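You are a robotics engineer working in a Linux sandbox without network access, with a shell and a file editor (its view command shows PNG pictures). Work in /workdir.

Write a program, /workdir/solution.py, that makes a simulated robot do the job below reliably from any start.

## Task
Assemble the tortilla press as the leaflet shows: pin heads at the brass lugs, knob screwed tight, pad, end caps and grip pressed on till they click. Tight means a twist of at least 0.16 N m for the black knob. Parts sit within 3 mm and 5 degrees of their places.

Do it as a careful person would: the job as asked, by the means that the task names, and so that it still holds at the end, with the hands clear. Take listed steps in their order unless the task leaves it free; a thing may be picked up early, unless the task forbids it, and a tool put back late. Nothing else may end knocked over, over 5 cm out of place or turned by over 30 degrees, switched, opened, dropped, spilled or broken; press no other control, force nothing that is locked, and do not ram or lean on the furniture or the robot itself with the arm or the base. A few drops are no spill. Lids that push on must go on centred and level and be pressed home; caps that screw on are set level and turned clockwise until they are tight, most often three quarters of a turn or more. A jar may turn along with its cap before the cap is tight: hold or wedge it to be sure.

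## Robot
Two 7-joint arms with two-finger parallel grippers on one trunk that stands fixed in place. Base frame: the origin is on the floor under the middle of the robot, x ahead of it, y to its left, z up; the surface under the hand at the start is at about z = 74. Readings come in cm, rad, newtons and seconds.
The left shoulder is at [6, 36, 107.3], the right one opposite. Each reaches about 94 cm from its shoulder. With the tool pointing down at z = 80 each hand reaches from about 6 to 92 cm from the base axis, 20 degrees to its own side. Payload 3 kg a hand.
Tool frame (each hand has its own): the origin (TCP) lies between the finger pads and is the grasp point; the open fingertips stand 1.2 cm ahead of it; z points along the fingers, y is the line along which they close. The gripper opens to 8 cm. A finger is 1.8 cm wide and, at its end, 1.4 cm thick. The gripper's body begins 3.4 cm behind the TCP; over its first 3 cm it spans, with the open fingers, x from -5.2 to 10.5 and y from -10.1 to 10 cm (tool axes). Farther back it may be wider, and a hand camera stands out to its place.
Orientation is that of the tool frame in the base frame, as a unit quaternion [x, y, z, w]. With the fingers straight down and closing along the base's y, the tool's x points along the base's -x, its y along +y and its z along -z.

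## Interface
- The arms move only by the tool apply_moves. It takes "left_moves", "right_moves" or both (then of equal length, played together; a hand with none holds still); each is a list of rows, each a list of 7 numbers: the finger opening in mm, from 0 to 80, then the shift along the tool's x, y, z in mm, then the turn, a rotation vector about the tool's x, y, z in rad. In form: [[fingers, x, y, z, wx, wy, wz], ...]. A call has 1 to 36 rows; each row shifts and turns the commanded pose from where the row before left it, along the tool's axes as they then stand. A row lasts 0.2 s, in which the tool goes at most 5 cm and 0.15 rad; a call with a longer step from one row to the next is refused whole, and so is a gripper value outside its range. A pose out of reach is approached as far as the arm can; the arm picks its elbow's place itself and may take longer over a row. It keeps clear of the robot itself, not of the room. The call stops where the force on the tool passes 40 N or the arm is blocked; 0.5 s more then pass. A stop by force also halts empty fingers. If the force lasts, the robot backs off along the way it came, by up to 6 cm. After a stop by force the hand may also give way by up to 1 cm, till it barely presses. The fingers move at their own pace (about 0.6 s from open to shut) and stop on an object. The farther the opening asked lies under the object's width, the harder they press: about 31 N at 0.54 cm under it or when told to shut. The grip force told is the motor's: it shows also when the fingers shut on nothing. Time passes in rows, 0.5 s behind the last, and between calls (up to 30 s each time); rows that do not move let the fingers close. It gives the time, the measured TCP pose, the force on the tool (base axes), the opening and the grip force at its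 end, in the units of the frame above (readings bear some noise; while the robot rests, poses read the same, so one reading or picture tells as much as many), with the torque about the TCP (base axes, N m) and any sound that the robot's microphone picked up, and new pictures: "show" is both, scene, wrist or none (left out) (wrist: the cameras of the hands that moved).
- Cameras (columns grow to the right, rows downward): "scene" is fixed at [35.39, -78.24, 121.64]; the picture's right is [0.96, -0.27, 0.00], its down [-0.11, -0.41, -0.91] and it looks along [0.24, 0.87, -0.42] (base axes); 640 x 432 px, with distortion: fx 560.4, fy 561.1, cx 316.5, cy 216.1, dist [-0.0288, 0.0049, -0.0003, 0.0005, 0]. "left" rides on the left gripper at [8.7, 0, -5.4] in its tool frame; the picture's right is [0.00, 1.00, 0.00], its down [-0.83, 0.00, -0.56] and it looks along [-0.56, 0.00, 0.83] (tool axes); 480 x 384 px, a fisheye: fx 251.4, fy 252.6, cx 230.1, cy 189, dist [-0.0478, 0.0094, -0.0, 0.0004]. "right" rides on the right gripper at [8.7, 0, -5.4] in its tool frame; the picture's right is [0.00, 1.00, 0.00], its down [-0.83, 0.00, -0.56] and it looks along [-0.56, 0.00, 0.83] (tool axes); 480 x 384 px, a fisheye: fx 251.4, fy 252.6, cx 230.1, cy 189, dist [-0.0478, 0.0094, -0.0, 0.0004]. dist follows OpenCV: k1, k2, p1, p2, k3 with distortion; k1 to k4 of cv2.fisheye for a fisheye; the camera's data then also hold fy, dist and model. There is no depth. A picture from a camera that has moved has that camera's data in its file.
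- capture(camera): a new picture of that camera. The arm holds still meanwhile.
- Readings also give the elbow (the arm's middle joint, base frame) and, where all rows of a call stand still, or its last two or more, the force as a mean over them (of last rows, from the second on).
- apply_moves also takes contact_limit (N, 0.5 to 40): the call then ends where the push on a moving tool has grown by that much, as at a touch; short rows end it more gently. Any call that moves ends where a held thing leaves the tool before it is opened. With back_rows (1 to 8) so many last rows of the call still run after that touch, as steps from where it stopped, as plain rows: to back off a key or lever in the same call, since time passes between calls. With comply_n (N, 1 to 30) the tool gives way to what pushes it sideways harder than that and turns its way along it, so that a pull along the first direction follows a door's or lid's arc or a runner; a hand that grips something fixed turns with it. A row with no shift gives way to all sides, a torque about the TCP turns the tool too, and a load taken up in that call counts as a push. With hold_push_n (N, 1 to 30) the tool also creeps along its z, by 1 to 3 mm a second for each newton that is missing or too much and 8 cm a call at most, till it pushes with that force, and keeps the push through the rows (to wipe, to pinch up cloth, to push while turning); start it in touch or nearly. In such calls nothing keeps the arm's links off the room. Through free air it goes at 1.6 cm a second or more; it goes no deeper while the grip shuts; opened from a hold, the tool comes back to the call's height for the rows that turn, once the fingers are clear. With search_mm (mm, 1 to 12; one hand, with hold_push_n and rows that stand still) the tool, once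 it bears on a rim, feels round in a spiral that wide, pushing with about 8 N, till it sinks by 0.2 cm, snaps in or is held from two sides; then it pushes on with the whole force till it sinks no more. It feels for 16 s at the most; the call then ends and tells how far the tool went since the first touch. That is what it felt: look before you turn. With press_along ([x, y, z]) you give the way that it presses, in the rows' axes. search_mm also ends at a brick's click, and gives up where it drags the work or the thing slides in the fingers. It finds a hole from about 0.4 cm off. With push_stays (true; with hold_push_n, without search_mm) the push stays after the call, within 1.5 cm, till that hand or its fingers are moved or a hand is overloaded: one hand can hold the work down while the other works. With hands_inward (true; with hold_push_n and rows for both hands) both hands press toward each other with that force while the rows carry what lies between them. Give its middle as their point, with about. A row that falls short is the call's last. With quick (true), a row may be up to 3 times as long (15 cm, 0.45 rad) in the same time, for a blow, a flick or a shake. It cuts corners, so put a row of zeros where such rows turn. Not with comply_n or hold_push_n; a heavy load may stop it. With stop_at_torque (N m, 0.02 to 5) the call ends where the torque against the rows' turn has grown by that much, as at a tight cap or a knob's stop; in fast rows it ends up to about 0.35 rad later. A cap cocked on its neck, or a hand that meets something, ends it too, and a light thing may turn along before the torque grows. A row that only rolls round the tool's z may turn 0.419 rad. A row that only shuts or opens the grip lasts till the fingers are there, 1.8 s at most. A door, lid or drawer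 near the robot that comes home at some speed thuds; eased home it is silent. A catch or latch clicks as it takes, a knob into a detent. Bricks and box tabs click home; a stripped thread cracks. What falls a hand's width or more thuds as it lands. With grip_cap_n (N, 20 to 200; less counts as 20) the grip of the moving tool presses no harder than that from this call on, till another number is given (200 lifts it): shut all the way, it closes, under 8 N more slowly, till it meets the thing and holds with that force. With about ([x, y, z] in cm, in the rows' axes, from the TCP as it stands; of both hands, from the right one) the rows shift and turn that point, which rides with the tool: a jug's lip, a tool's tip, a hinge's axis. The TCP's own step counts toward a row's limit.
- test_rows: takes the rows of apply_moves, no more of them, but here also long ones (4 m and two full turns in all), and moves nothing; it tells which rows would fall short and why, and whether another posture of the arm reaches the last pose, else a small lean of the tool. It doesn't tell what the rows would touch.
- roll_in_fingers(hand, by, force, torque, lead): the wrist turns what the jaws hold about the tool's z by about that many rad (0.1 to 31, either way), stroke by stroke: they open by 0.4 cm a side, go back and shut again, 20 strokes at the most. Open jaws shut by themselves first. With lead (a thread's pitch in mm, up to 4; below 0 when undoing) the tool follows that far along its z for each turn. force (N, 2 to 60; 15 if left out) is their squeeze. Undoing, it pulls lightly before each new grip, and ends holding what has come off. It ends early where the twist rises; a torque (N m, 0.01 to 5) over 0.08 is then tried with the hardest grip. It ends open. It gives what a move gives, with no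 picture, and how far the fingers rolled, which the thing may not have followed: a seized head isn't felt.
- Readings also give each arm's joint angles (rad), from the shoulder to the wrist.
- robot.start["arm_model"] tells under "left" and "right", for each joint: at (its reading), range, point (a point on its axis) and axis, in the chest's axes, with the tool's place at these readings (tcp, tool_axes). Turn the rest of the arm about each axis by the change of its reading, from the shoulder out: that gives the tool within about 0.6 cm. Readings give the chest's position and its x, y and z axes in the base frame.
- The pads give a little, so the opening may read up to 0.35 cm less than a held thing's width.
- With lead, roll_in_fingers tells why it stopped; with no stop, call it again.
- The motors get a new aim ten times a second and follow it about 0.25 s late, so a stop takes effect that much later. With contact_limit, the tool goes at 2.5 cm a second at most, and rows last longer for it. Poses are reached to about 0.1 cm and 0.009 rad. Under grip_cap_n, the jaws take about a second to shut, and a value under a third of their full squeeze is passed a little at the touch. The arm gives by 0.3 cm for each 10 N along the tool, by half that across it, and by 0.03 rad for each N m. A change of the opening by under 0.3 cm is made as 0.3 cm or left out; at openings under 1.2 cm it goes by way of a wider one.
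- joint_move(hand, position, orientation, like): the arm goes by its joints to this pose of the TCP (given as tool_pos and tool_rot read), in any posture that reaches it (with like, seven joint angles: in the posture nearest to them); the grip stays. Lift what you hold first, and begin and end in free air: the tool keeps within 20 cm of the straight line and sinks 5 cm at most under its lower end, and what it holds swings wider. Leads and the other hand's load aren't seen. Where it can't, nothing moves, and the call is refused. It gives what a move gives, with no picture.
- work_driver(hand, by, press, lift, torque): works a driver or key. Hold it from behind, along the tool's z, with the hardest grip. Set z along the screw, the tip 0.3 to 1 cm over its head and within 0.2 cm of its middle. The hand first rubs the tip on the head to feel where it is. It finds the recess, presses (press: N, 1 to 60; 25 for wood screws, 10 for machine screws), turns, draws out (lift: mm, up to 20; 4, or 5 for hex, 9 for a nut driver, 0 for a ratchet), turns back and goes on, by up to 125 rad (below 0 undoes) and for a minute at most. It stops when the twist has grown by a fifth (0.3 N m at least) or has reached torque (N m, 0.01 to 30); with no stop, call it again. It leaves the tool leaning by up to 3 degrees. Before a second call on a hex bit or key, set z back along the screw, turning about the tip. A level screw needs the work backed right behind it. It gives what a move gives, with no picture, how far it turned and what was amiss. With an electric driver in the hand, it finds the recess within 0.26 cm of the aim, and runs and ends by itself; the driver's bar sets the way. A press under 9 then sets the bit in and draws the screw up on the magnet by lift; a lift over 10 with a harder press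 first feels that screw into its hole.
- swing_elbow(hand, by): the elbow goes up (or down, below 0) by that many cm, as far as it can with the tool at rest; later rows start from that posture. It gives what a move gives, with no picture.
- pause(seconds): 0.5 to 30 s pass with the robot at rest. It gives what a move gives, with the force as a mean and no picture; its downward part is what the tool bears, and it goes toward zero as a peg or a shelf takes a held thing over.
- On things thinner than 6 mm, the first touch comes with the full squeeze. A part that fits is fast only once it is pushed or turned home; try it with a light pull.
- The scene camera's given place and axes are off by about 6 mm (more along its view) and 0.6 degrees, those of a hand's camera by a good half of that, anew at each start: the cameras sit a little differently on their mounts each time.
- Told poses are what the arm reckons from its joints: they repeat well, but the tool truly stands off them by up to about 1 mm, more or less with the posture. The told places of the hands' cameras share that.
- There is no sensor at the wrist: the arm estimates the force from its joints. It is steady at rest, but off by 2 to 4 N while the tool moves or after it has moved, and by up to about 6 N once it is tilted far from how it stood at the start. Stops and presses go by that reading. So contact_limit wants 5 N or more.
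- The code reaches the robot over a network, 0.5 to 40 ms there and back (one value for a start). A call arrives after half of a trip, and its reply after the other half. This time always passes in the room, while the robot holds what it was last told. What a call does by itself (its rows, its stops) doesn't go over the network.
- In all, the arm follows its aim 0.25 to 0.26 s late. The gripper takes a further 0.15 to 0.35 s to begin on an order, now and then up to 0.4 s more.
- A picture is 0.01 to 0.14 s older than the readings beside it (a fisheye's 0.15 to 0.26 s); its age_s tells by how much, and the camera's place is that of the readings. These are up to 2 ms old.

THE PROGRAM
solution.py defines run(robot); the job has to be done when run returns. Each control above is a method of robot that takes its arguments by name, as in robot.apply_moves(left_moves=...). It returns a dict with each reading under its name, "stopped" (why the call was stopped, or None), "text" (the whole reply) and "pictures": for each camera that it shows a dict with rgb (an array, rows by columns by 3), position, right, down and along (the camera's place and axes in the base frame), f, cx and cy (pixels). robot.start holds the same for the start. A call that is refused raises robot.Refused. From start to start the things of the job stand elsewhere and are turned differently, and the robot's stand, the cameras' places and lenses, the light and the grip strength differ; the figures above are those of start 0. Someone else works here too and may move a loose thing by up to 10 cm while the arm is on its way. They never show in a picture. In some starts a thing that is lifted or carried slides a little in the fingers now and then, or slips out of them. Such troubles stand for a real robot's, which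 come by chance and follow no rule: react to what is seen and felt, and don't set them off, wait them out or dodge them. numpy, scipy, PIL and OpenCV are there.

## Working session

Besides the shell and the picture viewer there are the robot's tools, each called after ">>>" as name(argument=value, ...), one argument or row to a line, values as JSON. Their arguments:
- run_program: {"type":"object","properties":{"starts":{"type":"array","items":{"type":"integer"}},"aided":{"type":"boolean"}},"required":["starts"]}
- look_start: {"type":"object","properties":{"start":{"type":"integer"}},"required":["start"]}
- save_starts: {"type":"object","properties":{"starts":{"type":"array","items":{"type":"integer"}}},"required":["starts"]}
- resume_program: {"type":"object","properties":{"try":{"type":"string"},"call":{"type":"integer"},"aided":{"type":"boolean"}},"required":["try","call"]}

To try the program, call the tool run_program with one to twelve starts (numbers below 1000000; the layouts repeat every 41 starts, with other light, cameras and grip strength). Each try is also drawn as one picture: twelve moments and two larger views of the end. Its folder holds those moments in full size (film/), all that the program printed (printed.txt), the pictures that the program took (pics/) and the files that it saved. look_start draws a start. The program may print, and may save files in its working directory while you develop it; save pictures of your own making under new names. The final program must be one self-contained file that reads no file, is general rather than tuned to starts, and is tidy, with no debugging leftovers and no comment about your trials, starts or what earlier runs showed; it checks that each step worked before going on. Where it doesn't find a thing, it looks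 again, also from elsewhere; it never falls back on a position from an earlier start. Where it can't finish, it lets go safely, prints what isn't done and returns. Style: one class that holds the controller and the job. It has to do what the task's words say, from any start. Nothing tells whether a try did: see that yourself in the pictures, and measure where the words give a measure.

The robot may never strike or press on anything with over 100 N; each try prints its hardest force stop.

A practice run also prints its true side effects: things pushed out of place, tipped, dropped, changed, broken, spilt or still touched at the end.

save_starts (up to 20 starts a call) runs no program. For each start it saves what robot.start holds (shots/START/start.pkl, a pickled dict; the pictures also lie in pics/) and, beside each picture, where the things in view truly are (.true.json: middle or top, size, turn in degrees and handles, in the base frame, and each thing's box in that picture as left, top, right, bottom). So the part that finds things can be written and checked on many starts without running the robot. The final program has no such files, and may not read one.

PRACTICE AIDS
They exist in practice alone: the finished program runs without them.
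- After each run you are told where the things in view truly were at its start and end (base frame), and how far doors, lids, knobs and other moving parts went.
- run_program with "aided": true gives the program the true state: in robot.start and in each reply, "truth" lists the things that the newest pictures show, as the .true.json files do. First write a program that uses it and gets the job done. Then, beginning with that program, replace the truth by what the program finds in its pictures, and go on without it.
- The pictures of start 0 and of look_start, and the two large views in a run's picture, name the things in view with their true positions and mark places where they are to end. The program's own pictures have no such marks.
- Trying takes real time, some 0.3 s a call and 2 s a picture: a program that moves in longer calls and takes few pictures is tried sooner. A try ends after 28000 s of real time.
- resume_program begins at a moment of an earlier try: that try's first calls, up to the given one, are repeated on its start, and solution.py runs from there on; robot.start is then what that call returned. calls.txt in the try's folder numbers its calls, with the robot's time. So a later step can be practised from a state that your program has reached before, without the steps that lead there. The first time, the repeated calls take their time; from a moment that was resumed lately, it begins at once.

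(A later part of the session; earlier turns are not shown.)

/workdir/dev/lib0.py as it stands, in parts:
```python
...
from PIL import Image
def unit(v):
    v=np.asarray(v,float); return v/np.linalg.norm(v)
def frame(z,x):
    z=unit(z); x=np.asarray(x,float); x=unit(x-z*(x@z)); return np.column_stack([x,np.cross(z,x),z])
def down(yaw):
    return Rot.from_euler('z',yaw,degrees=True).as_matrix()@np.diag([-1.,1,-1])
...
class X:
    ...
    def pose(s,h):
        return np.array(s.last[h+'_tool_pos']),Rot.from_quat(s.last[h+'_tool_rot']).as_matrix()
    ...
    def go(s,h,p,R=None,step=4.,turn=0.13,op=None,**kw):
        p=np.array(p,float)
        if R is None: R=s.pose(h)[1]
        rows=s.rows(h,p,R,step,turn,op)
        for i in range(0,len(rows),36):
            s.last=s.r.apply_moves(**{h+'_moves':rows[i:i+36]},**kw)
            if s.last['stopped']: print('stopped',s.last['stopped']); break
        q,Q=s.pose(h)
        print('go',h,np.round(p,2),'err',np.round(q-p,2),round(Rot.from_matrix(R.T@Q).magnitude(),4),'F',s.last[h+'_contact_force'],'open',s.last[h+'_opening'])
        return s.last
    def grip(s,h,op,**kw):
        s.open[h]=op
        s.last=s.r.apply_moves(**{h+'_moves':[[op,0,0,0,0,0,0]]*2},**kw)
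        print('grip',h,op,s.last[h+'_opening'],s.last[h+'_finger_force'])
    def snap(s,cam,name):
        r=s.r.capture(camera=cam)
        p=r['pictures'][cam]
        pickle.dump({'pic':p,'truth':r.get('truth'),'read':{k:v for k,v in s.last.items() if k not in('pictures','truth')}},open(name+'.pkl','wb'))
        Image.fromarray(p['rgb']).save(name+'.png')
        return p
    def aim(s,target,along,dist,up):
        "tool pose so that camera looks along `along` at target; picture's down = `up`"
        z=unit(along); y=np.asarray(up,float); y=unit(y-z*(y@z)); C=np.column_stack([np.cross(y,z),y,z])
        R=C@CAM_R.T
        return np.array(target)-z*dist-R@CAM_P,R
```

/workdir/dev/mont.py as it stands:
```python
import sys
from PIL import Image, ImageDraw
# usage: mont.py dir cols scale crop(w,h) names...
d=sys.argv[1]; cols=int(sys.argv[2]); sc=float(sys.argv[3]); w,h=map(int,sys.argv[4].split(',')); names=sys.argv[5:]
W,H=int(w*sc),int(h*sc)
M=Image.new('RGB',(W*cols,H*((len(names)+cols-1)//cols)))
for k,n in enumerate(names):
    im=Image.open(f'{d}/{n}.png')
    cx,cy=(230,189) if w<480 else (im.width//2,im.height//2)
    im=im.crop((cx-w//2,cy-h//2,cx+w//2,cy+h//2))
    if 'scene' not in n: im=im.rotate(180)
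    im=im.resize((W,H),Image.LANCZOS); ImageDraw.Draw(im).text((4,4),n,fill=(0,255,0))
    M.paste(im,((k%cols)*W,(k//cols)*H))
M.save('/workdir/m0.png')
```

View /workdir/m1.png

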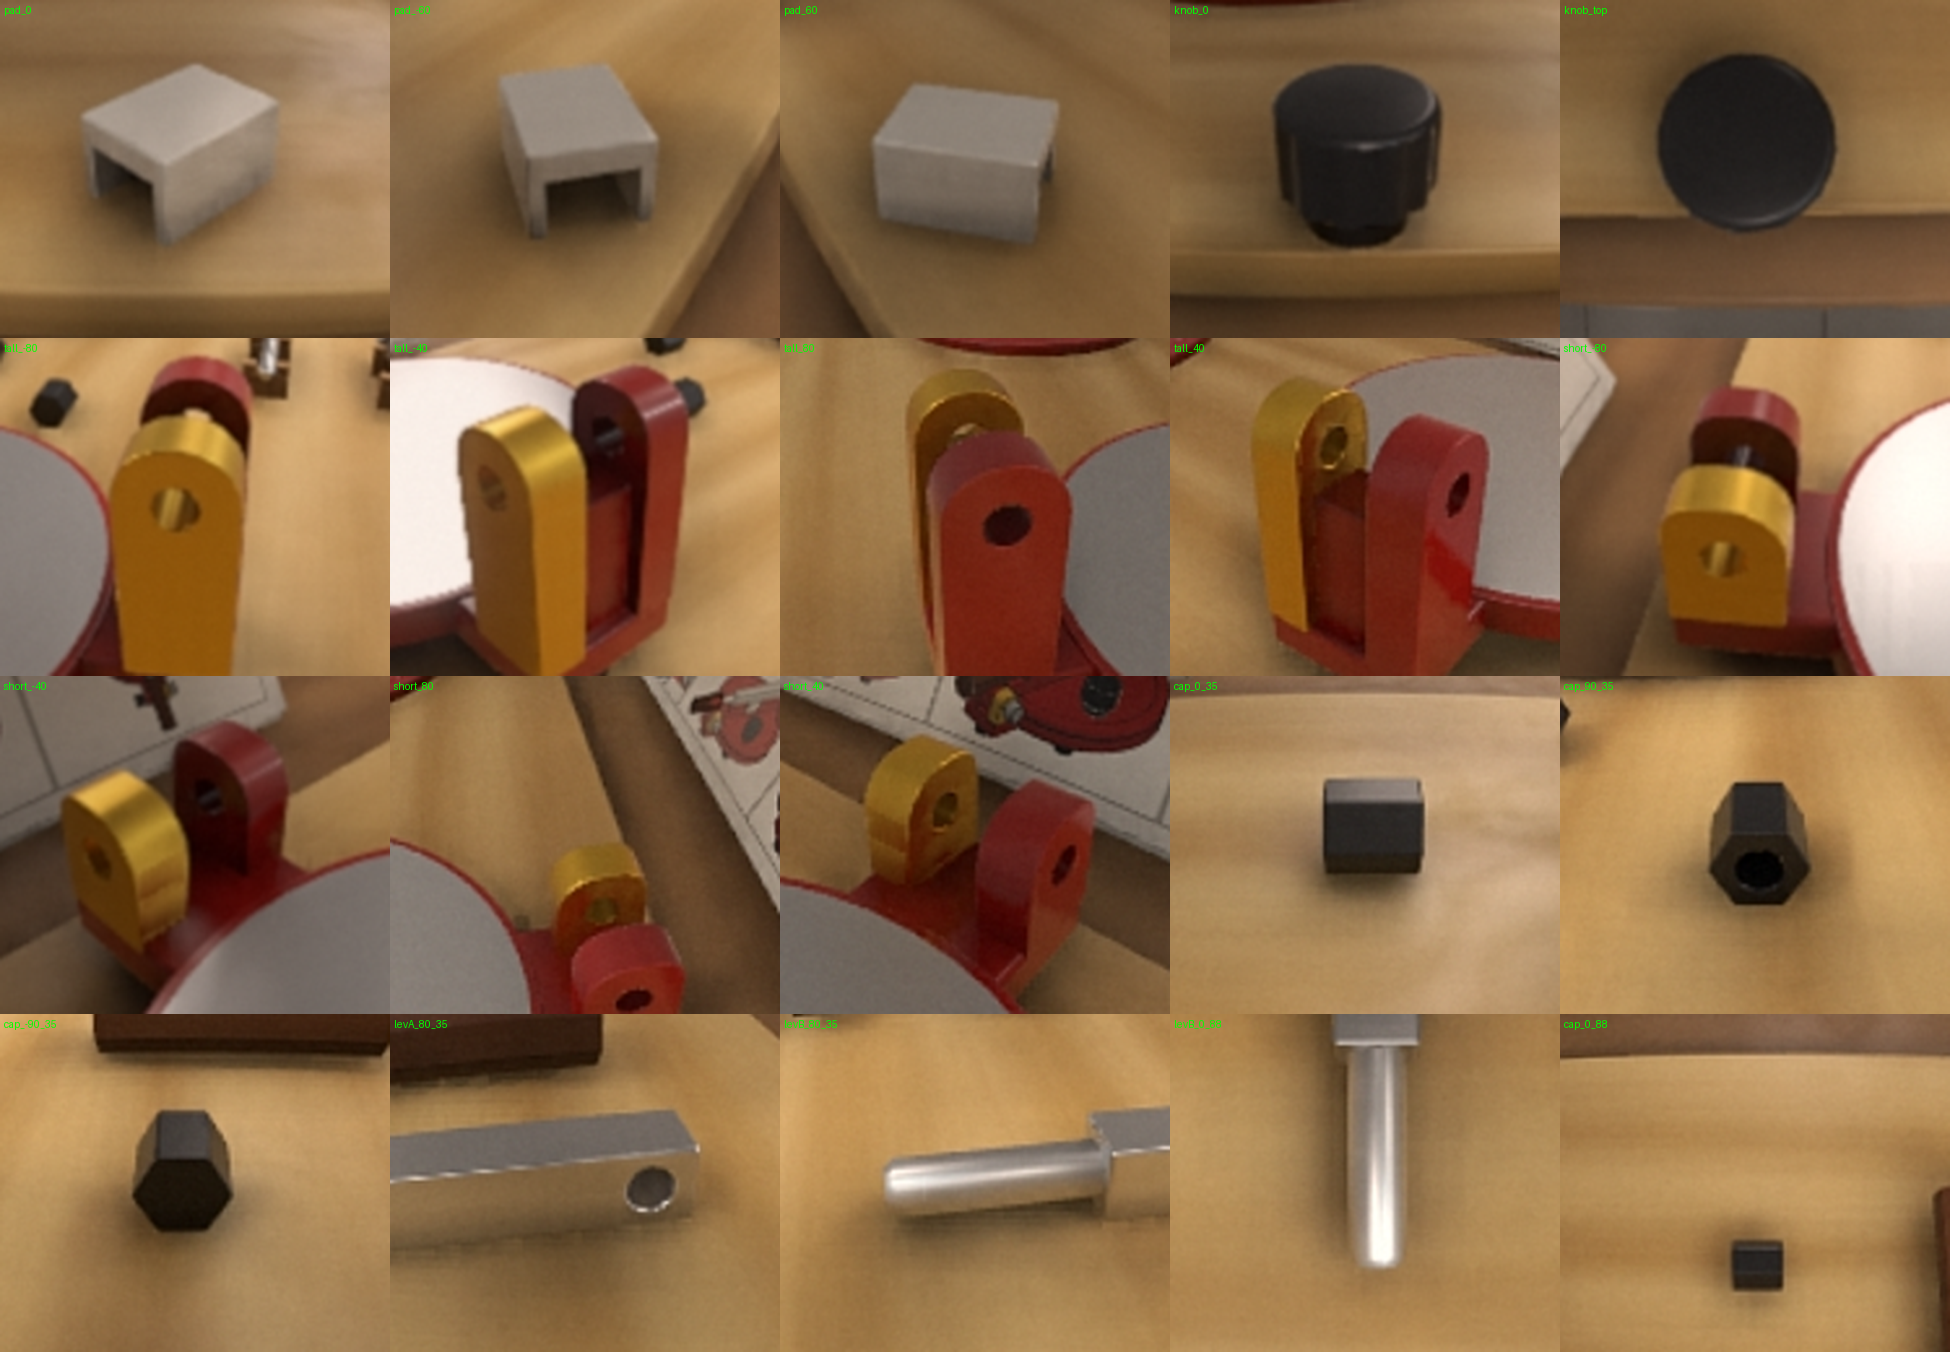

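View /workdir/m0.png

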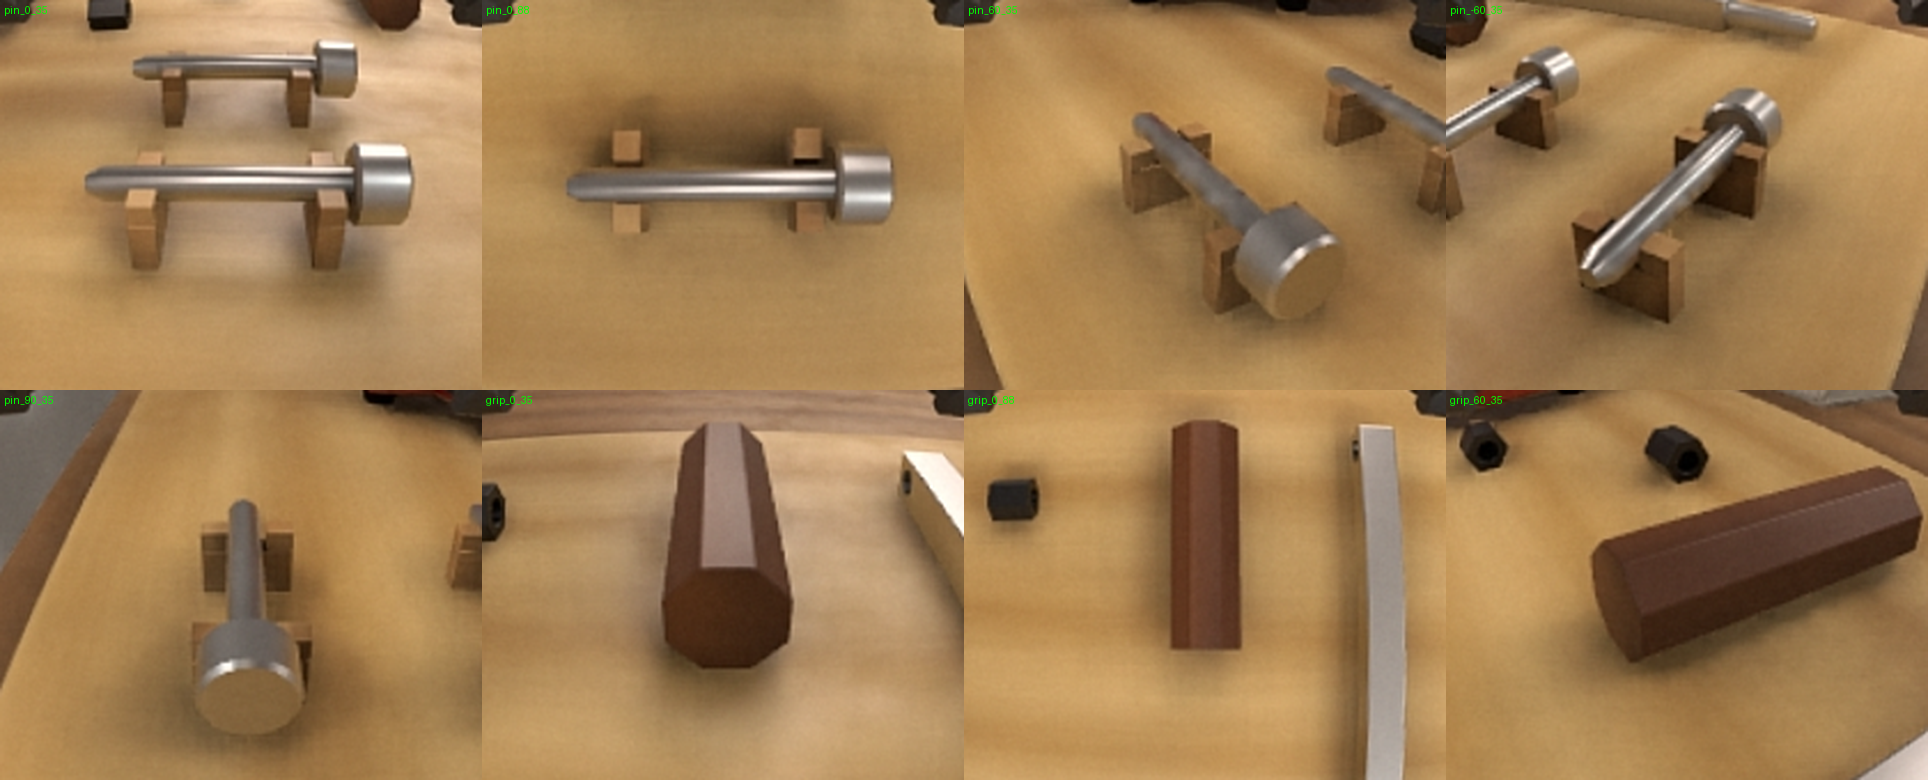

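```bash
cd /workdir; python3 - <<'E'
s=open('dev/lib0.py').read()
s=s.replace("def unit(v):","LOG=open('log.txt','w')\ndef log(*a): print(*a,file=LOG,flush=True)\ndef unit(v):",1)
s=s.replace("print('go'","log('go'").replace("print('stopped'","log('stopped'").replace("print('grip'","log('grip'")
s=s.replace("        r=s.r.capture(camera=cam)\n","        s.last=s.r.pause(seconds=0.5)\n        r=s.r.capture(camera=cam)\n")
s+='''
    def view(x,h,name,target,az,el,dist):
        a,e=np.radians([az,el]); d=np.array([np.cos(a)*np.cos(e),np.sin(a)*np.cos(e),-np.sin(e)])
        up=np.array([np.cos(a)*np.sin(e),np.sin(a)*np.sin(e),np.cos(e)])
        p,R=x.aim(target,d,dist,up)
        q,Q=x.pose(h)
        if min(q[2],p[2])<88:
            x.go(h,[q[0],q[1],max(q[2],88)])
            x.go(h,[p[0],p[1],max(p[2],88)],R)
        x.go(h,p,R); x.snap(h,name)
    def thing(x,name,k=0):
        return [t for t in x.r.start['truth'] if t['name']==name][k]
'''
open('dev/lib0.py','w').write(s)
E
cat dev/lib0.py > solution.py; cat >> solution.py <<'E'
def run(robot):
    x=X(robot); view=x.view
    T=lambda n,k=0: np.array(x.thing(n,k)['centre'])
    log(robot.start['truth'])
    B=T('press base'); L=T('press lid')
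    x.go('right',[40,-45,105])
    for az in (0,-60,60,110,-110):
        view('left',f'lid_{az}',L,az,36,17)
    view('left','lid_top',L,0,80,18)
    for az in (0,-60,60):
        view('left',f'pad_{az}',T('white pad'),az,35,12.5)
    for az in (0,-90,90):
        view('left',f'knob_{az}',T('black knob'),az,30,12.5)
    view('left','pad_top',T('white pad'),0,80,12.5)
    view('left','knob_top',T('black knob'),0,80,12.5)
    for az in (-90,-45,10):
        view('left',f'Lfar_{az}',B+[10,0,1],az,35,15)
        view('left',f'Lnear_{az}',B+[-10,0,1],az,35,15)
    view('left','Lbase_top',B,-20,75,21)
    view('left','Lbase_side',B,-90,28,24)
    x.go('left',[40,35,105],down(0))
    for az in (90,45,-10):
        view('right',f'Rfar_{az}',B+[10,0,1],az,35,15)
        view('right',f'Rnear_{az}',B+[-10,0,1],az,35,15)
    view('right','Rbase_top',B,20,75,21)
    view('right','Rbase_side',B,90,28,24)
    for az,el in ((0,32),(0,80),(60,35),(-60,35),(90,35)):
        view('right',f'pin_{az}_{el}',T('steel pin'),az,el,12.5)
    for az,el in ((0,35),(0,75),(90,30),(-90,35)):
        view('right',f'cap_{az}_{el}',T('black end cap',1),az,el,12.5)
    for az,el in ((0,35),(0,75),(90,35),(170,30)):
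        view('right',f'grip_{az}_{el}',T('wooden grip'),az,el,13.5)
    for az,el in ((0,75),(90,35),(-70,35)):
        view('right',f'levA_{az}_{el}',T('press lever')+[9,0,0],az,el,12.5)
        view('right',f'levB_{az}_{el}',T('press lever')+[-9,0,0],az,el,12.5)
    x.go('right',[45,-20,100],down(0))
    # look at the left hand's fingers with the right camera
    x.go('left',[50,8,100],frame([0,-1,-0.3],[0,0,1]))
    for op in (80,20):
        x.grip('left',op)
        for k,(d,dist) in enumerate((([0.6,0.8,0],19),([0.2,0.6,-0.8],19))):
            p,R=x.aim([50,8,100],d,dist,[0,0,1] if k==0 else [0,1,0])
            x.go('right',p,R); x.snap('right',f'fing_{op}_{k}')
E
```

```text
(no output)
```

>>> run_program(
  starts=[32],
  aided=true,
)

```text
start 32: the program ran to its end; ended at 302 s after 259 calls; force stops 0; side effects: none; picture: runs/007_start32/film.png
truly, at the start (base frame, cm): press base middle [59.4, -4.7, 79.3], turned 86.0 degrees; press lid middle [52.5, 28.7, 76.9], turned -23.0 degrees; press lever middle [51.0, -38.5, 76.2], turned -90.0 degrees; steel pin middle [37.9, -24.3, 77.0], turned -180.0 degrees; steel pin middle [44.4, -24.3, 77.0], turned -180.0 degrees; white pad middle [35.6, 6.8, 76.3], turned -23.0 degrees; black knob middle [34.8, 33.6, 76.8], turned -171.0 degrees; wooden grip middle [57.7, -31.5, 76.7], turned -90.0 degrees; black end cap middle [53.5, -18.1, 76.2], turned 89.0 degrees; black end cap middle [59.5, -23.6, 76.2], turned 89.0 degrees; bamboo prep board middle [50.5, -3.0, 75.5], turned -90.0 degrees; leaflet middle [83.9, 0.4, 87.3], turned -89.0 degrees
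truly, at the end (base frame, cm): press base middle [59.4, -4.7, 79.3], turned 86.0 degrees; press lid middle [52.5, 28.7, 76.9], turned -23.0 degrees; press lever middle [51.0, -38.5, 76.2], turned -90.0 degrees; steel pin middle [37.9, -24.3, 77.0], turned -180.0 degrees; steel pin middle [44.4, -24.3, 77.0], turned -180.0 degrees; white pad middle [35.6, 6.8, 76.3], turned -23.0 degrees; black knob middle [34.8, 33.6, 76.8], turned -171.0 degrees; wooden grip middle [57.7, -31.5, 76.7], turned -90.0 degrees; black end cap middle [53.5, -18.1, 76.2], turned 89.0 degrees; black end cap middle [59.5, -23.6, 76.2], turned 89.0 degrees; bamboo prep board middle [50.5, -3.0, 75.5], turned -90.0 degrees; leaflet middle [83.9, 0.4, 87.3], turned -89.0 degrees
```

```bash
cd /workdir; grep stopped runs/007_start32/log.txt; python3 dev/mont.py runs/007_start32 4 1.8 260,220 fing_80_0 fing_80_1 fing_20_0 fing_20_1 grip_170_30 Lbase_side Rnear_-10 lid_60
```

```text
(no output)
```

View /workdir/m0.png

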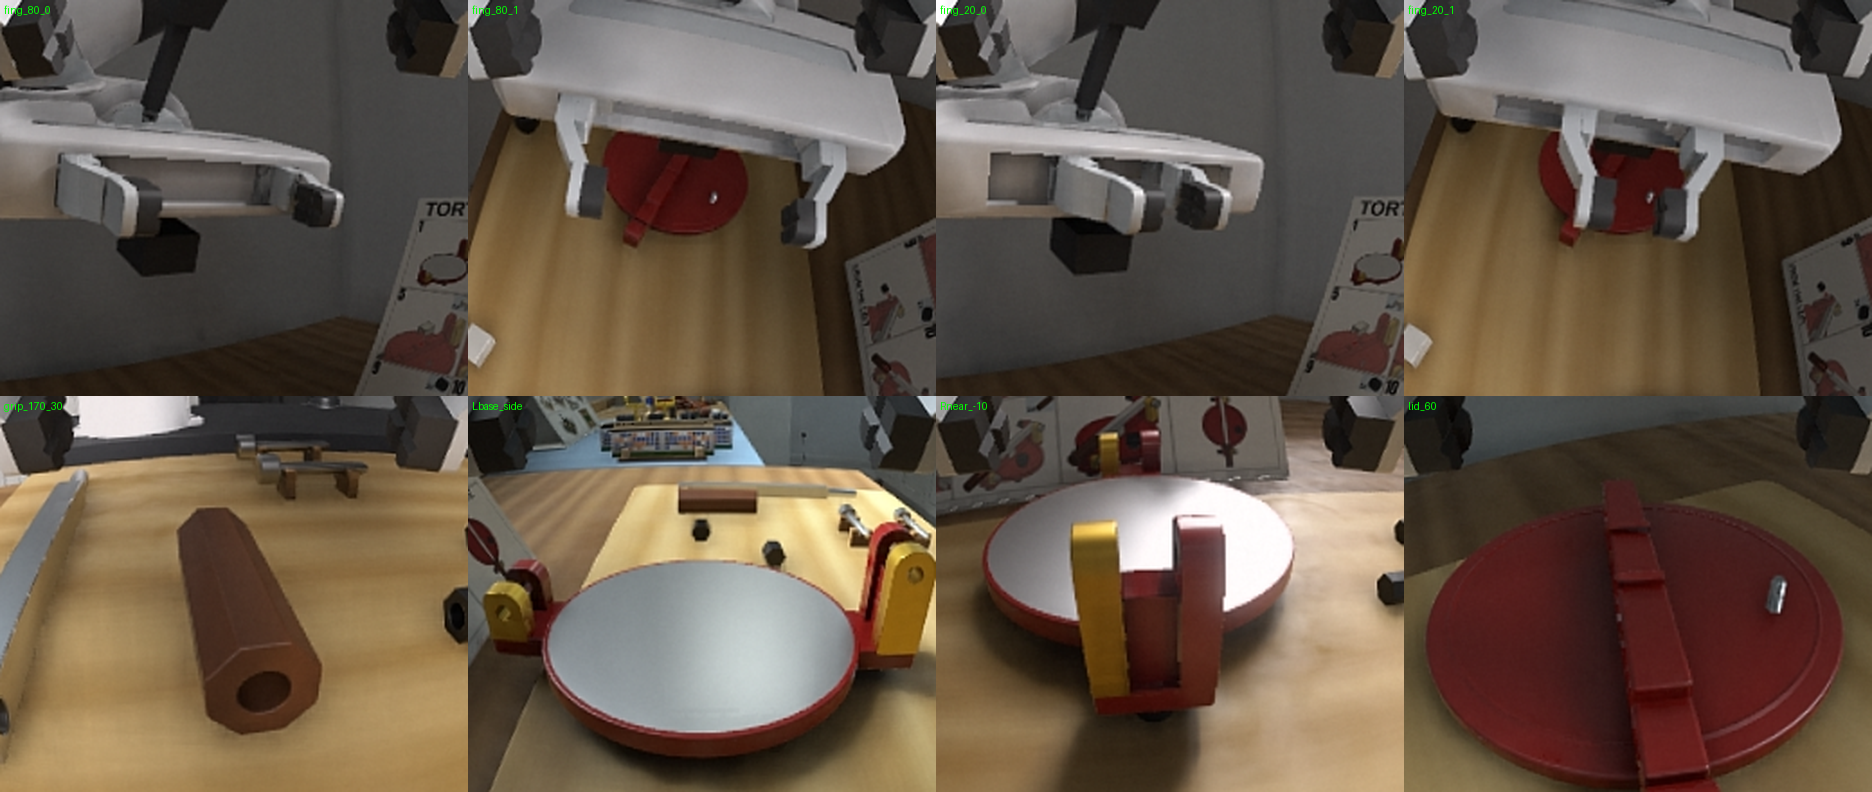

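```bash
cd /workdir; cat > dev/vis.py <<'E'
import numpy as np, cv2, pickle
from scipy.spatial.transform import Rotation as Rot
def unit(v):
    v=np.asarray(v,float); return v/np.linalg.norm(v,axis=-1,keepdims=True)
def rot(v): return Rot.from_rotvec(v).as_matrix()
def pose(p=(0,0,0),R=None):
    T=np.eye(4); T[:3,3]=p
    if R is not None: T[:3,:3]=R
    return T
def yawR(d): return rot([0,0,np.radians(d)])
def tf(T,P): return P@T[:3,:3].T+T[:3,3]
def circle(r,n=32,c=(0,0),ph=0.):
    a=ph+np.arange(n)*2*np.pi/n
    return np.column_stack([c[0]+r*np.cos(a),c[1]+r*np.sin(a)])
def lift(o,axis,h): return np.insert(np.asarray(o,float),axis,h,axis=1)
def prism(o,axis,a,b): return np.array([lift(o,axis,a),lift(o,axis,b)])
def box(x0,x1,y0,y1,z0,z1): return prism([(x0,y0),(x1,y0),(x1,y1),(x0,y1)],2,z0,z1)
def lathe(prof,axis,n=32,c=(0,0)): return np.array([lift(circle(r,n,c),axis,h) for h,r in prof])
def lug(x,w,z0,zc,y0,y1):
    a=np.linspace(0,np.pi,13)
    return prism([(x-w,z0),(x+w,z0)]+[(x+w*np.cos(t),zc+w*np.sin(t)) for t in a],1,y0,y1)
def hole(axis,h,c,r,sgn):
    n=np.zeros(3); n[axis]=sgn
    return (lift(circle(r,16,c),axis,h),n)
def build(solids,holes=(),step=0.25,like=None):
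    """sample points on the edges of convex lofts"""
    A=[];B=[];N1=[];N2=[];S=[];planes=[];sid=[]
    for k,s in enumerate(solids):
        m,n,_=s.shape; c=s.reshape(-1,3).mean(0); nx=np.roll(s,-1,1)
        side=unit(np.cross(nx[1:]-s[:-1],s[1:]-nx[:-1])); mid=(s[:-1]+nx[1:])/2
        side*=np.sign(((mid-c)*side).sum(-1))[...,None]
        ax=unit(s[-1].mean(0)-s[0].mean(0))
        F=np.concatenate([np.tile(-ax,(1,n,1)),side,np.tile(ax,(1,n,1))])
        A+=[s.reshape(-1,3),s[:-1].reshape(-1,3)];B+=[nx.reshape(-1,3),s[1:].reshape(-1,3)]
        N1+=[F[:-1].reshape(-1,3),side.reshape(-1,3)];N2+=[F[1:].reshape(-1,3),np.roll(side,1,1).reshape(-1,3)]
        S.append(np.full((2*m-1)*n,k))
        pn=np.vstack([-ax,ax,side.reshape(-1,3)]); pp=np.vstack([s[0,0],s[-1,0],mid.reshape(-1,3)])
        planes.append((pn,(pn*pp).sum(1)))
    for ring,nrm in holes:
        A.append(ring+nrm*.03);B.append(np.roll(ring,-1,0)+nrm*.03);N1.append(np.tile(nrm,(len(ring),1)));N2.append(N1[-1]);S.append(np.full(len(ring),-1))
    A,B,N1,N2,S=map(np.concatenate,(A,B,N1,N2,S))
    if like is None:
        cnt=np.maximum(1,np.round(np.linalg.norm(B-A,axis=1)/step)).astype(int)
        e=np.repeat(np.arange(len(A)),cnt); t=np.concatenate([(np.arange(c)+.5)/c for c in cnt])
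    else: e,t=like['e'],like['t']
    sharp=((N1*N2).sum(1)<0.8)|(S<0)
    return dict(e=e,t=t,P=A[e]+(B-A)[e]*t[:,None],D=unit(B-A)[e],N1=N1[e],N2=N2[e],sharp=sharp[e],S=S[e],planes=planes,solids=solids)
def hidden(M,P,eye,own=None,grow=0.02):
    h=np.zeros(len(P),bool); V=eye-P
    for k,(n,d) in enumerate(M['planes']):
        num=d+grow-P@n.T; den=V@n.T; den[np.abs(den)<1e-9]=1e-9; t=num/den
        hit=np.maximum(np.where(den<0,t,-9).max(1),0)<np.minimum(np.where(den>0,t,9).min(1),1)
        h|=hit if own is None else hit&(own!=k)
    return h
def visible(M,eye):
    V=unit(eye-M['P']); a=(V*M['N1']).sum(1); b=(V*M['N2']).sum(1)
    sil=a*b<0; idx=np.flatnonzero(sil|(M['sharp']&(np.minimum(a,b)>0.15)))
    idx=idx[~hidden(M,M['P'][idx],eye,M['S'][idx])]
    return idx,sil[idx]
def project(pic,Pc):
    r=np.hypot(Pc[...,0],Pc[...,1])+1e-9; th=np.arctan2(r,Pc[...,2]); t2=th*th; k=pic['dist']
    s=th*(1+t2*(k[0]+t2*(k[1]+t2*(k[2]+t2*k[3]))))/r
    return np.stack([pic['f']*s*Pc[...,0]+pic['cx'],pic['fy']*s*Pc[...,1]+pic['cy']],-1)
def campose(pic): return pose(pic['position'],np.column_stack([pic['right'],pic['down'],pic['along']]))
def prep(pic):
    im=np.sqrt(pic['rgb'].astype(np.float32)+8)*16
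    return cv2.GaussianBlur(im,(0,0),0.6)
def search(im,uv,n,R,sig=None):
    s=np.arange(-R-1,R+1.01,0.5); t=np.column_stack([-n[:,1],n[:,0]]); prof=0
    for o in (-1,0,1):
        q=(uv[:,None]+o*t[:,None]+s[None,:,None]*n[:,None]).astype(np.float32)
        prof=prof+cv2.remap(im,q[...,0],q[...,1],cv2.INTER_CUBIC)/3
    g=prof[:,2:]-prof[:,:-2]; s=s[1:-1]; g=np.linalg.norm(g,axis=2)
    pk=(g[:,1:-1]>=g[:,:-2])&(g[:,1:-1]>g[:,2:])
    sc=pk*np.sqrt(g[:,1:-1])*np.exp(-.5*(s[1:-1]/(sig or R*.7))**2)
    j=sc.argmax(1)+1; i=np.arange(len(uv)); a,b,c=g[i,j-1],g[i,j],g[i,j+1]
    off=s[j]+.25*(a-c)/np.minimum(a-2*b+c,-1e-6)
    return off,np.where(sc.max(1)>0,b,0)
E
cat > dev/shapes.py <<'E'
from vis import *
def base(R=8.5,z0=1.0,z1=2.1,Rp=8.2,z2=2.2,xt=10.4,xs=10.4,w=1.2,gi=.9,go=2.1,zt=6.6,zs=3.9,rh=.4,zb=2.1,wb=1.0,zk=5.75,ws=1.2,gis=.9,gos=2.1):
    S=[lathe([(z0,R),(z1,R)],2,96),lathe([(z2-.02,Rp),(z2,Rp)],2,96),box(8,xt+w,-go,go,z0,zb),box(-xs-ws,-8,-gos,gos,z0,zb),box(xt-wb,xt+wb,-gi,gi,zb,zk)]
    H=[]
    for x,z,ww,a,b in((xt,zt,w,gi,go),(-xs,zs,ws,gis,gos)):
        for s in(-1,1):
            S.append(lug(x,ww,zb,z,s*a,s*b)); H+=[hole(1,s*b,(x,z),rh,s),hole(1,s*a,(x,z),rh,-s)]
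    return S,H
def lid(R=8.5,z1=.8,z2=1.0,R2=7.6,x0=-7.5,x1=7.5,w=.8,zr=2.8,xh=-10.4,zh=1.7,hw=1.1,wt=.75,zn=2.2,zn0=1.,ra=-2.,rb=2.,rw=.2,zz=3.0,sx=-1.,sy=-5.,sr=.3,sz=2.1,rh=.4,hh=1.1):
    S=[lathe([(0,R),(z1,R)],2,96),lathe([(z1,R2),(z2,R2)],2,96),box(x0,x1,-w,w,z2,zr),box(xh-hw,xh+hw,-wt,wt,zh-hh,zh+hh),box(xh+hw,x0,-wt,wt,zn0,zn),
       box(ra-rw,ra+rw,-w,w,zr,zz),box(rb-rw,rb+rw,-w,w,zr,zz),lathe([(z2,sr),(sz,sr)],2,16,(sx,sy))]
    return S,[hole(1,s*wt,(xh,zh),rh,s) for s in(-1,1)]
def pad(l=1.5,w=1.15,h=1.8,wi=.85,hi=1.35):
    return [box(-l,l,-w,w,hi,h),box(-l,l,-w,-wi,0,hi),box(-l,l,wi,w,0,hi)],[]
def knob(R=1.6,h=2.8,r=.95,hb=.8):
    return [lathe([(hb,R),(h,R)],2),lathe([(0,r),(hb,r)],2)],[]
def pin(R=.9,h=1.2,r=.33,l=5.7,tl=.5,tr=.15):
    return [lathe([(-h,R),(0,R)],0,24),lathe([(0,r),(l-tl,r),(l,tr)],0,24)],[]
def cap(a=.8,l=.9,rh=.38):
    return [prism(circle(a/np.cos(np.pi/6),6),0,-l,l)],[hole(0,l,(0,0),rh,1)]
def grip(a=1.3,l=4.25,rh=.55):
    return [prism(circle(a/np.cos(np.pi/8),8,ph=np.pi/8),0,-l,l)],[hole(0,l,(0,0),rh,1)]
def lever(a=.8,x1=11.4,x0=-7.4,xe=-11.4,r=.5,xh=10.4,rh=.42,tl=.3,tr=.3):
    return [box(x0,x1,-a,a,-a,a),lathe([(xe,tr),(xe+tl,r),(x0,r)],0,24)],[hole(1,s*a,(xh,0),rh,s) for s in(-1,1)]
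E
cat > dev/measure.py <<'E'
import sys,inspect,glob,os
sys.path.insert(0,'/workdir/dev')
from vis import *
import shapes
def load(d,n):
    x=pickle.load(open(f'{d}/{n}.pkl','rb')); p=x['pic']; p['im']=prep(p); p['name']=n; p['C']=campose(p); return p
def delta(v): return pose(v[:3],rot(v[3:]))
def overlay(items,out,cols=3,size=640):
    tiles=[]
    for pic,uv in items:
        ok=(uv[:,0]>0)&(uv[:,0]<480)&(uv[:,1]>0)&(uv[:,1]<384); uv=uv[ok]
        c=(uv.min(0)+uv.max(0))/2; k=size/((uv.max(0)-uv.min(0)).max()+16)
        A=np.array([[-k,0,size/2+k*c[0]],[0,-k,size*.4+k*c[1]]])
        g=(255*(pic['rgb']/255.)**.7).astype(np.uint8)
        t=cv2.warpAffine(g,A,(size,int(size*.8)),flags=cv2.INTER_CUBIC)
        for u in uv@A[:,:2].T+A[:,2]: cv2.circle(t,(int(round(u[0])),int(round(u[1]))),1,(0,255,0),-1)
        cv2.putText(t,pic.get('name',''),(3,14),0,.5,(255,255,0)); tiles.append(t)
    while len(tiles)%cols: tiles.append(tiles[0]*0)
    cv2.imwrite(out,np.vstack([np.hstack(tiles[i:i+cols]) for i in range(0,len(tiles),cols)])[...,::-1])
def measure(fn,T0,pics,hands,cal,free,fixcal=False,over={},sched=(8,8,6,6,4,4,3,3,2,2,2),viewsig=.04):
    par={k:v.default for k,v in inspect.signature(fn).parameters.items()}; par.update(over)
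    names=list(par) if free=='all' else [k for k in par if k not in free[1:]] if free and free[0]=='-' else free
    nv=len(pics); x=np.zeros(3+12+len(names)+3*nv); x[3:15]=np.concatenate([cal['left'],cal['right']]); x[15:15+len(names)]=[par[k] for k in names]; x0=x.copy()
    sig=np.array([1,1,.1]+([1e-4]*12 if fixcal else [.3]*3+[.006]*3+[.3]*3+[.006]*3)+[.15]*len(names)+[viewsig]*3*nv)
    def state(x,like=None):
        M=build(*fn(**{**par,**dict(zip(names,x[15:]))}),like=like)
        T=pose(T0[:3,3]+[x[0],x[1],0],rot([0,0,x[2]])@T0[:3,:3])
        return M,T,[np.linalg.inv(pose(x[15+len(names)+3*i:][:3])@p['C']@delta(x[3:9] if h=='left' else x[9:15]))@T for i,(p,h) in enumerate(zip(pics,hands))]
    for it,R in enumerate(sched):
        M,T,Q=state(x); obs=[]
        for p,q in zip(pics,Q):
            idx,sil=visible(M,np.linalg.inv(q)[:3,3]); Pc=tf(q,M['P'][idx]); uv=project(p,Pc)
            t=unit(project(p,Pc+.01*M['D'][idx]@q[:3,:3].T)-uv); n=np.column_stack([-t[:,1],t[:,0]])
            off,g=search(p['im'],uv,n,R)
            ok=(g>5)&(uv[:,0]>15)&(uv[:,0]<465)&(uv[:,1]>10)&(uv[:,1]<325)&~((uv[:,1]>262)&(np.abs(uv[:,0]-230)>75))
            obs.append((idx[ok],n[ok],(uv+off[:,None]*n)[ok],np.minimum(g[ok]/15,1)*np.where(sil[ok],1,.5),uv))
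        def res(x):
            M2,T,Q=state(x,M)
            return np.concatenate([((project(p,tf(q,M2['P'][o[0]]))-o[2])*o[1]).sum(1) for p,q,o in zip(pics,Q,obs)])
        r=res(x); J=np.column_stack([(res(x+1e-4*e)-r)/1e-4 for e in np.eye(len(x))]); w0=np.concatenate([o[3] for o in obs]); dx=np.zeros(len(x))
        s=sig.copy()
        if it<2: s[15:15+len(names)]=.003
        for _ in range(5):
            w=w0/(1+((r+J@dx)/(R*.25))**2)/4
            H=J.T@(J*w[:,None])+np.diag(1/s**2); dx=-np.linalg.solve(H,J.T@(w*r)+(x-x0)/s**2)
        x+=dx
    sd=np.sqrt(np.diag(np.linalg.inv(H)))
    M,T,Q=state(x)
    print(fn.__name__,'pos',T[:3,3].round(2),'dyaw %.2f'%np.degrees(x[2]),'med res %.2f'%np.median(np.abs(r)),'viewshift %.3f'%x[15+len(names):].std())
    if not fixcal: print(' cal',x[3:15].round(3))
    print(' ',', '.join('%s=%.2f'%(k,v)+('?' if e>.05 else '') for k,v,e in zip(names,x[15:],sd[15:])))
    return {'left':x[3:9],'right':x[9:15]},[(p,o[4]) for p,o in zip(pics,obs)]
E
cat > dev/m1.py <<'E'
from measure import *
d='/workdir/runs/007_start32'
cal={'left':np.zeros(6),'right':np.zeros(6)}
N=sorted(os.path.basename(f)[:-4] for f in glob.glob(d+'/[LR]*.pkl'))
pics=[load(d,n) for n in N]
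cal,it=measure(shapes.base,pose([59.4,-4.7,75.4],yawR(176)),pics,['left' if n[0]=='L' else 'right' for n in N],cal,['-','R'])
pickle.dump(cal,open('cal32.pkl','wb'))
overlay([i for i in it if i[0]['name'] in('Lbase_side','Lfar_-45','Lnear_-45','Rnear_90','Rbase_top','Rfar_90')],'/workdir/m0.png')
E
cd dev; time python3 m1.py
```

```text
base pos [59.34 -4.68 75.4 ] dyaw 0.26 med res 0.31 viewshift 0.043
 cal [-0.192  0.067  0.468 -0.003  0.006  0.004 -0.19   0.056  0.009 -0.003
  0.003  0.006]
  z0=1.18, z1=2.02, Rp=8.23, z2=2.38, xt=10.44, xs=10.44, w=1.18, gi=0.86, go=2.14, zt=6.61, zs=3.85, rh=0.43, zb=2.11, wb=0.82, zk=5.70?, ws=1.18, gis=0.86, gos=2.14
real	0m6.175s
user	0m6.740s
sys	0m0.317s
```

View /workdir/m0.png

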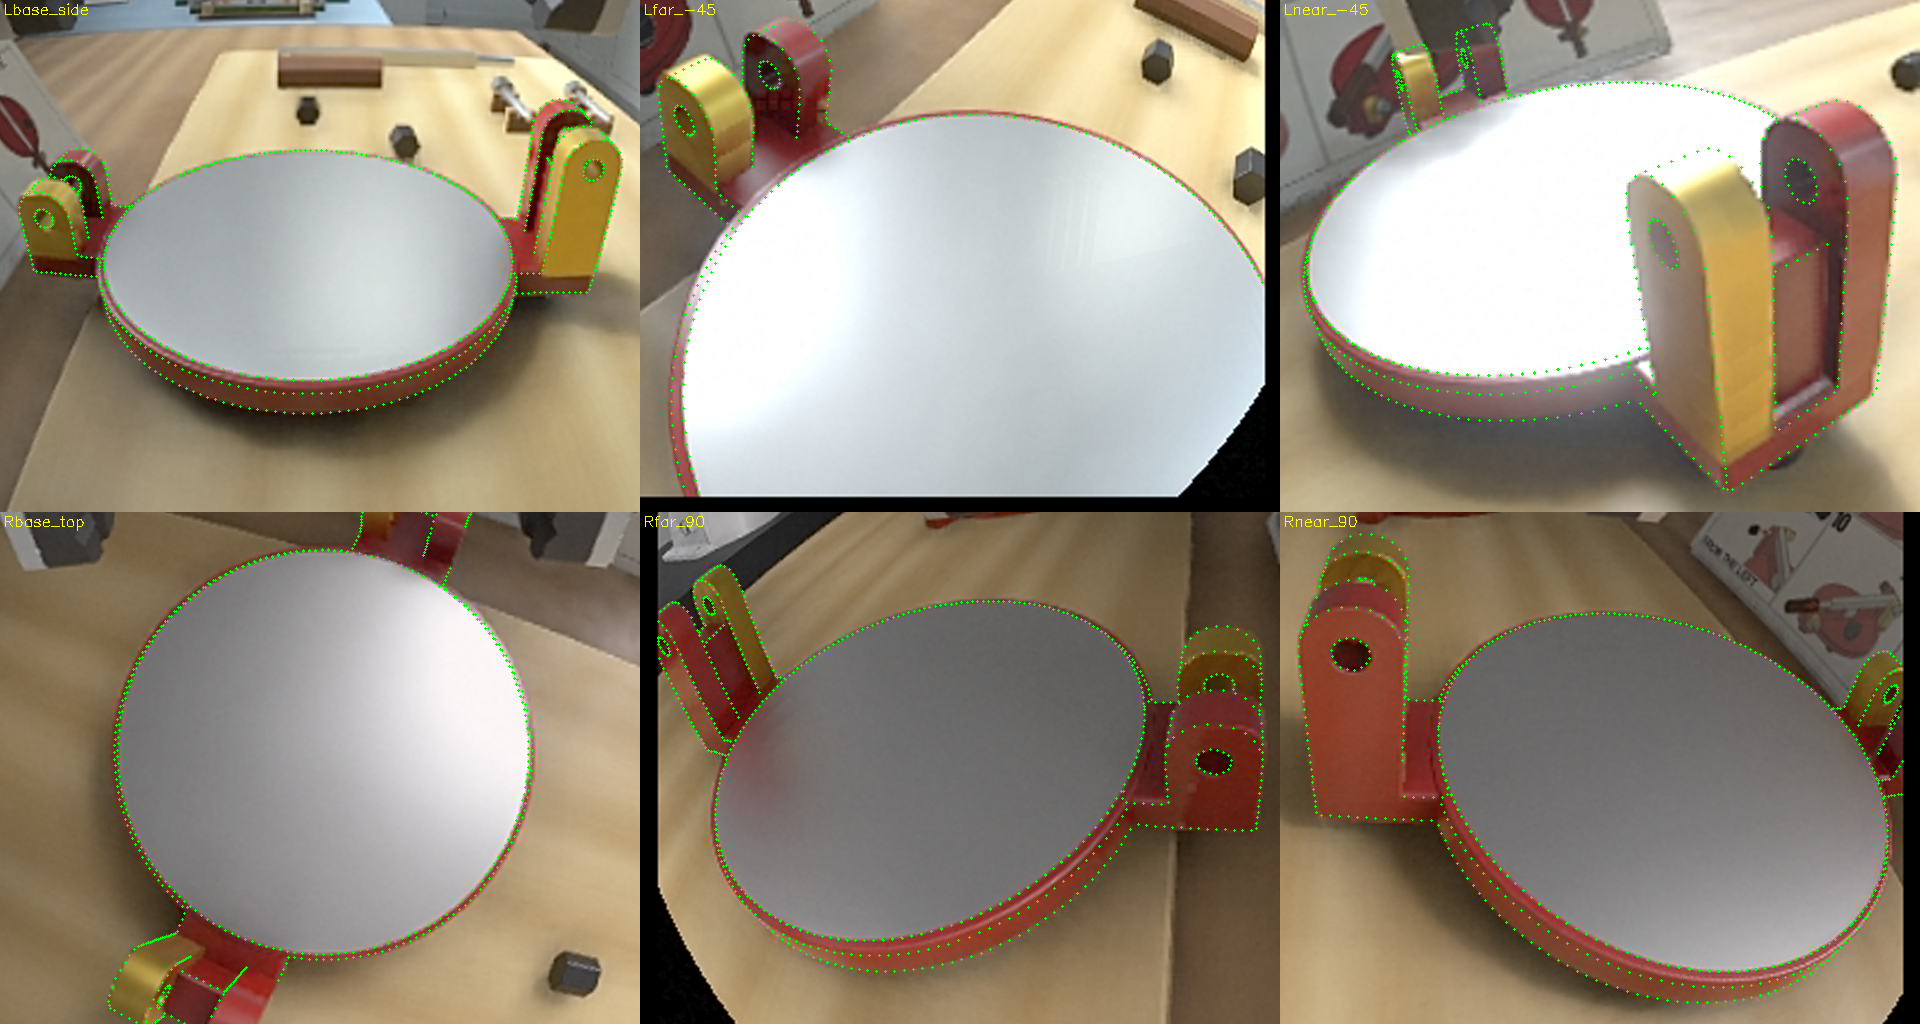

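```bash
cd /workdir/dev; cat > m2.py <<'E'
from measure import *
d='/workdir/runs/007_start32'
cal={'left':np.zeros(6),'right':np.zeros(6)}
G=lambda pat: [load(d,os.path.basename(f)[:-4]) for f in sorted(glob.glob(d+'/'+pat+'.pkl'))]
pics=G('[LR]*')
cal,it=measure(shapes.base,pose([59.4,-4.7,75.4],yawR(176)),pics,['left' if p['name'][0]=='L' else 'right' for p in pics],cal,['-','zt'],over=dict(z1=2.3,z2=2.4,z0=1.2,gi=.86,gis=.86,wb=.8))
pickle.dump(cal,open('cal32.pkl','wb'))
show=[]
def m(fn,T,pat,h,pick,**k):
    pics=G(pat); _,it=measure(fn,T,pics,[h]*len(pics),cal,k.pop('free','all'),True,**k); show.extend(it[i] for i in pick)
m(shapes.lid,pose([52.5,28.7,75.4],yawR(67))@pose([1.5,0,0]),'lid_*','left',(0,2,3),sched=(10,10,8,8,6,6,4,4,3,3,2,2,2))
m(shapes.pad,pose([35.6,6.8,75.4],yawR(67)),'pad_*','left',(1,))
m(shapes.knob,pose([34.8,33.6,75.4]),'knob_*','left',(1,))
m(shapes.pin,pose([37.9,-24.3-2.25,77.0],yawR(90)),'pin_*','right',(1,))
m(shapes.cap,pose([59.5,-23.6,76.2],yawR(-91)),'cap_*','right',(3,))
m(shapes.grip,pose([57.7,-31.5,76.7]),'grip_*','right',(2,))
m(shapes.lever,pose([51.0,-38.5,76.2]),'lev*','right',(5,))
overlay(show,'/workdir/m0.png',size=600)
E
python3 m2.py
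```

```text
base pos [59.35 -4.68 75.4 ] dyaw 0.28 med res 0.30 viewshift 0.040
 cal [-0.194  0.067  0.523 -0.003  0.006  0.004 -0.197  0.072  0.079 -0.002
  0.004  0.006]
  R=8.33, z0=1.03, z1=2.11, Rp=8.21, z2=2.39, xt=10.41, xs=10.41, w=1.18, gi=0.86, go=2.13, zs=3.85, rh=0.43, zb=2.13, wb=0.75, zk=5.74, ws=1.19, gis=0.86, gos=2.12
lid pos [53.19 30.11 75.4 ] dyaw -0.25 med res 0.29 viewshift 0.045
  R=8.47, z1=0.66, z2=0.82, R2=7.46, x0=-7.37?, x1=7.04, w=0.80, zr=2.65, xh=-10.41, zh=1.36, hw=1.07, wt=0.79, zn=2.09, zn0=0.99?, ra=-1.94, rb=1.91?, rw=0.15, zz=2.99?, sx=-1.55, sy=-5.09, sr=0.05, sz=2.01?, rh=0.43, hh=1.06
pad pos [35.67  6.76 75.4 ] dyaw 0.40 med res 0.34 viewshift 0.017
  l=1.49, w=1.13, h=1.73, wi=0.84, hi=1.21
knob pos [34.8  33.56 75.4 ] dyaw 0.64 med res 0.27 viewshift 0.008
  R=1.55, h=2.61, r=1.05?, hb=0.65?
pin pos [ 37.78 -26.67  77.  ] dyaw 0.45 med res 0.51 viewshift 0.033
  R=0.91, h=1.03, r=0.38, l=5.74, tl=0.47?, tr=0.20
cap pos [ 59.37 -23.56  76.2 ] dyaw 0.65 med res 0.41 viewshift 0.015
  a=0.78, l=0.89, rh=0.43?
grip pos [ 57.61 -31.42  76.7 ] dyaw 0.03 med res 0.30 viewshift 0.042
  a=1.28, l=4.23, rh=0.60
lever pos [ 50.79 -38.45  76.2 ] dyaw 0.06 med res 0.33 viewshift 0.015
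  a=0.77, x1=11.41?, x0=-7.44?, xe=-11.40?, r=0.54, xh=10.42?, rh=0.42, tl=0.27?, tr=0.29?
```

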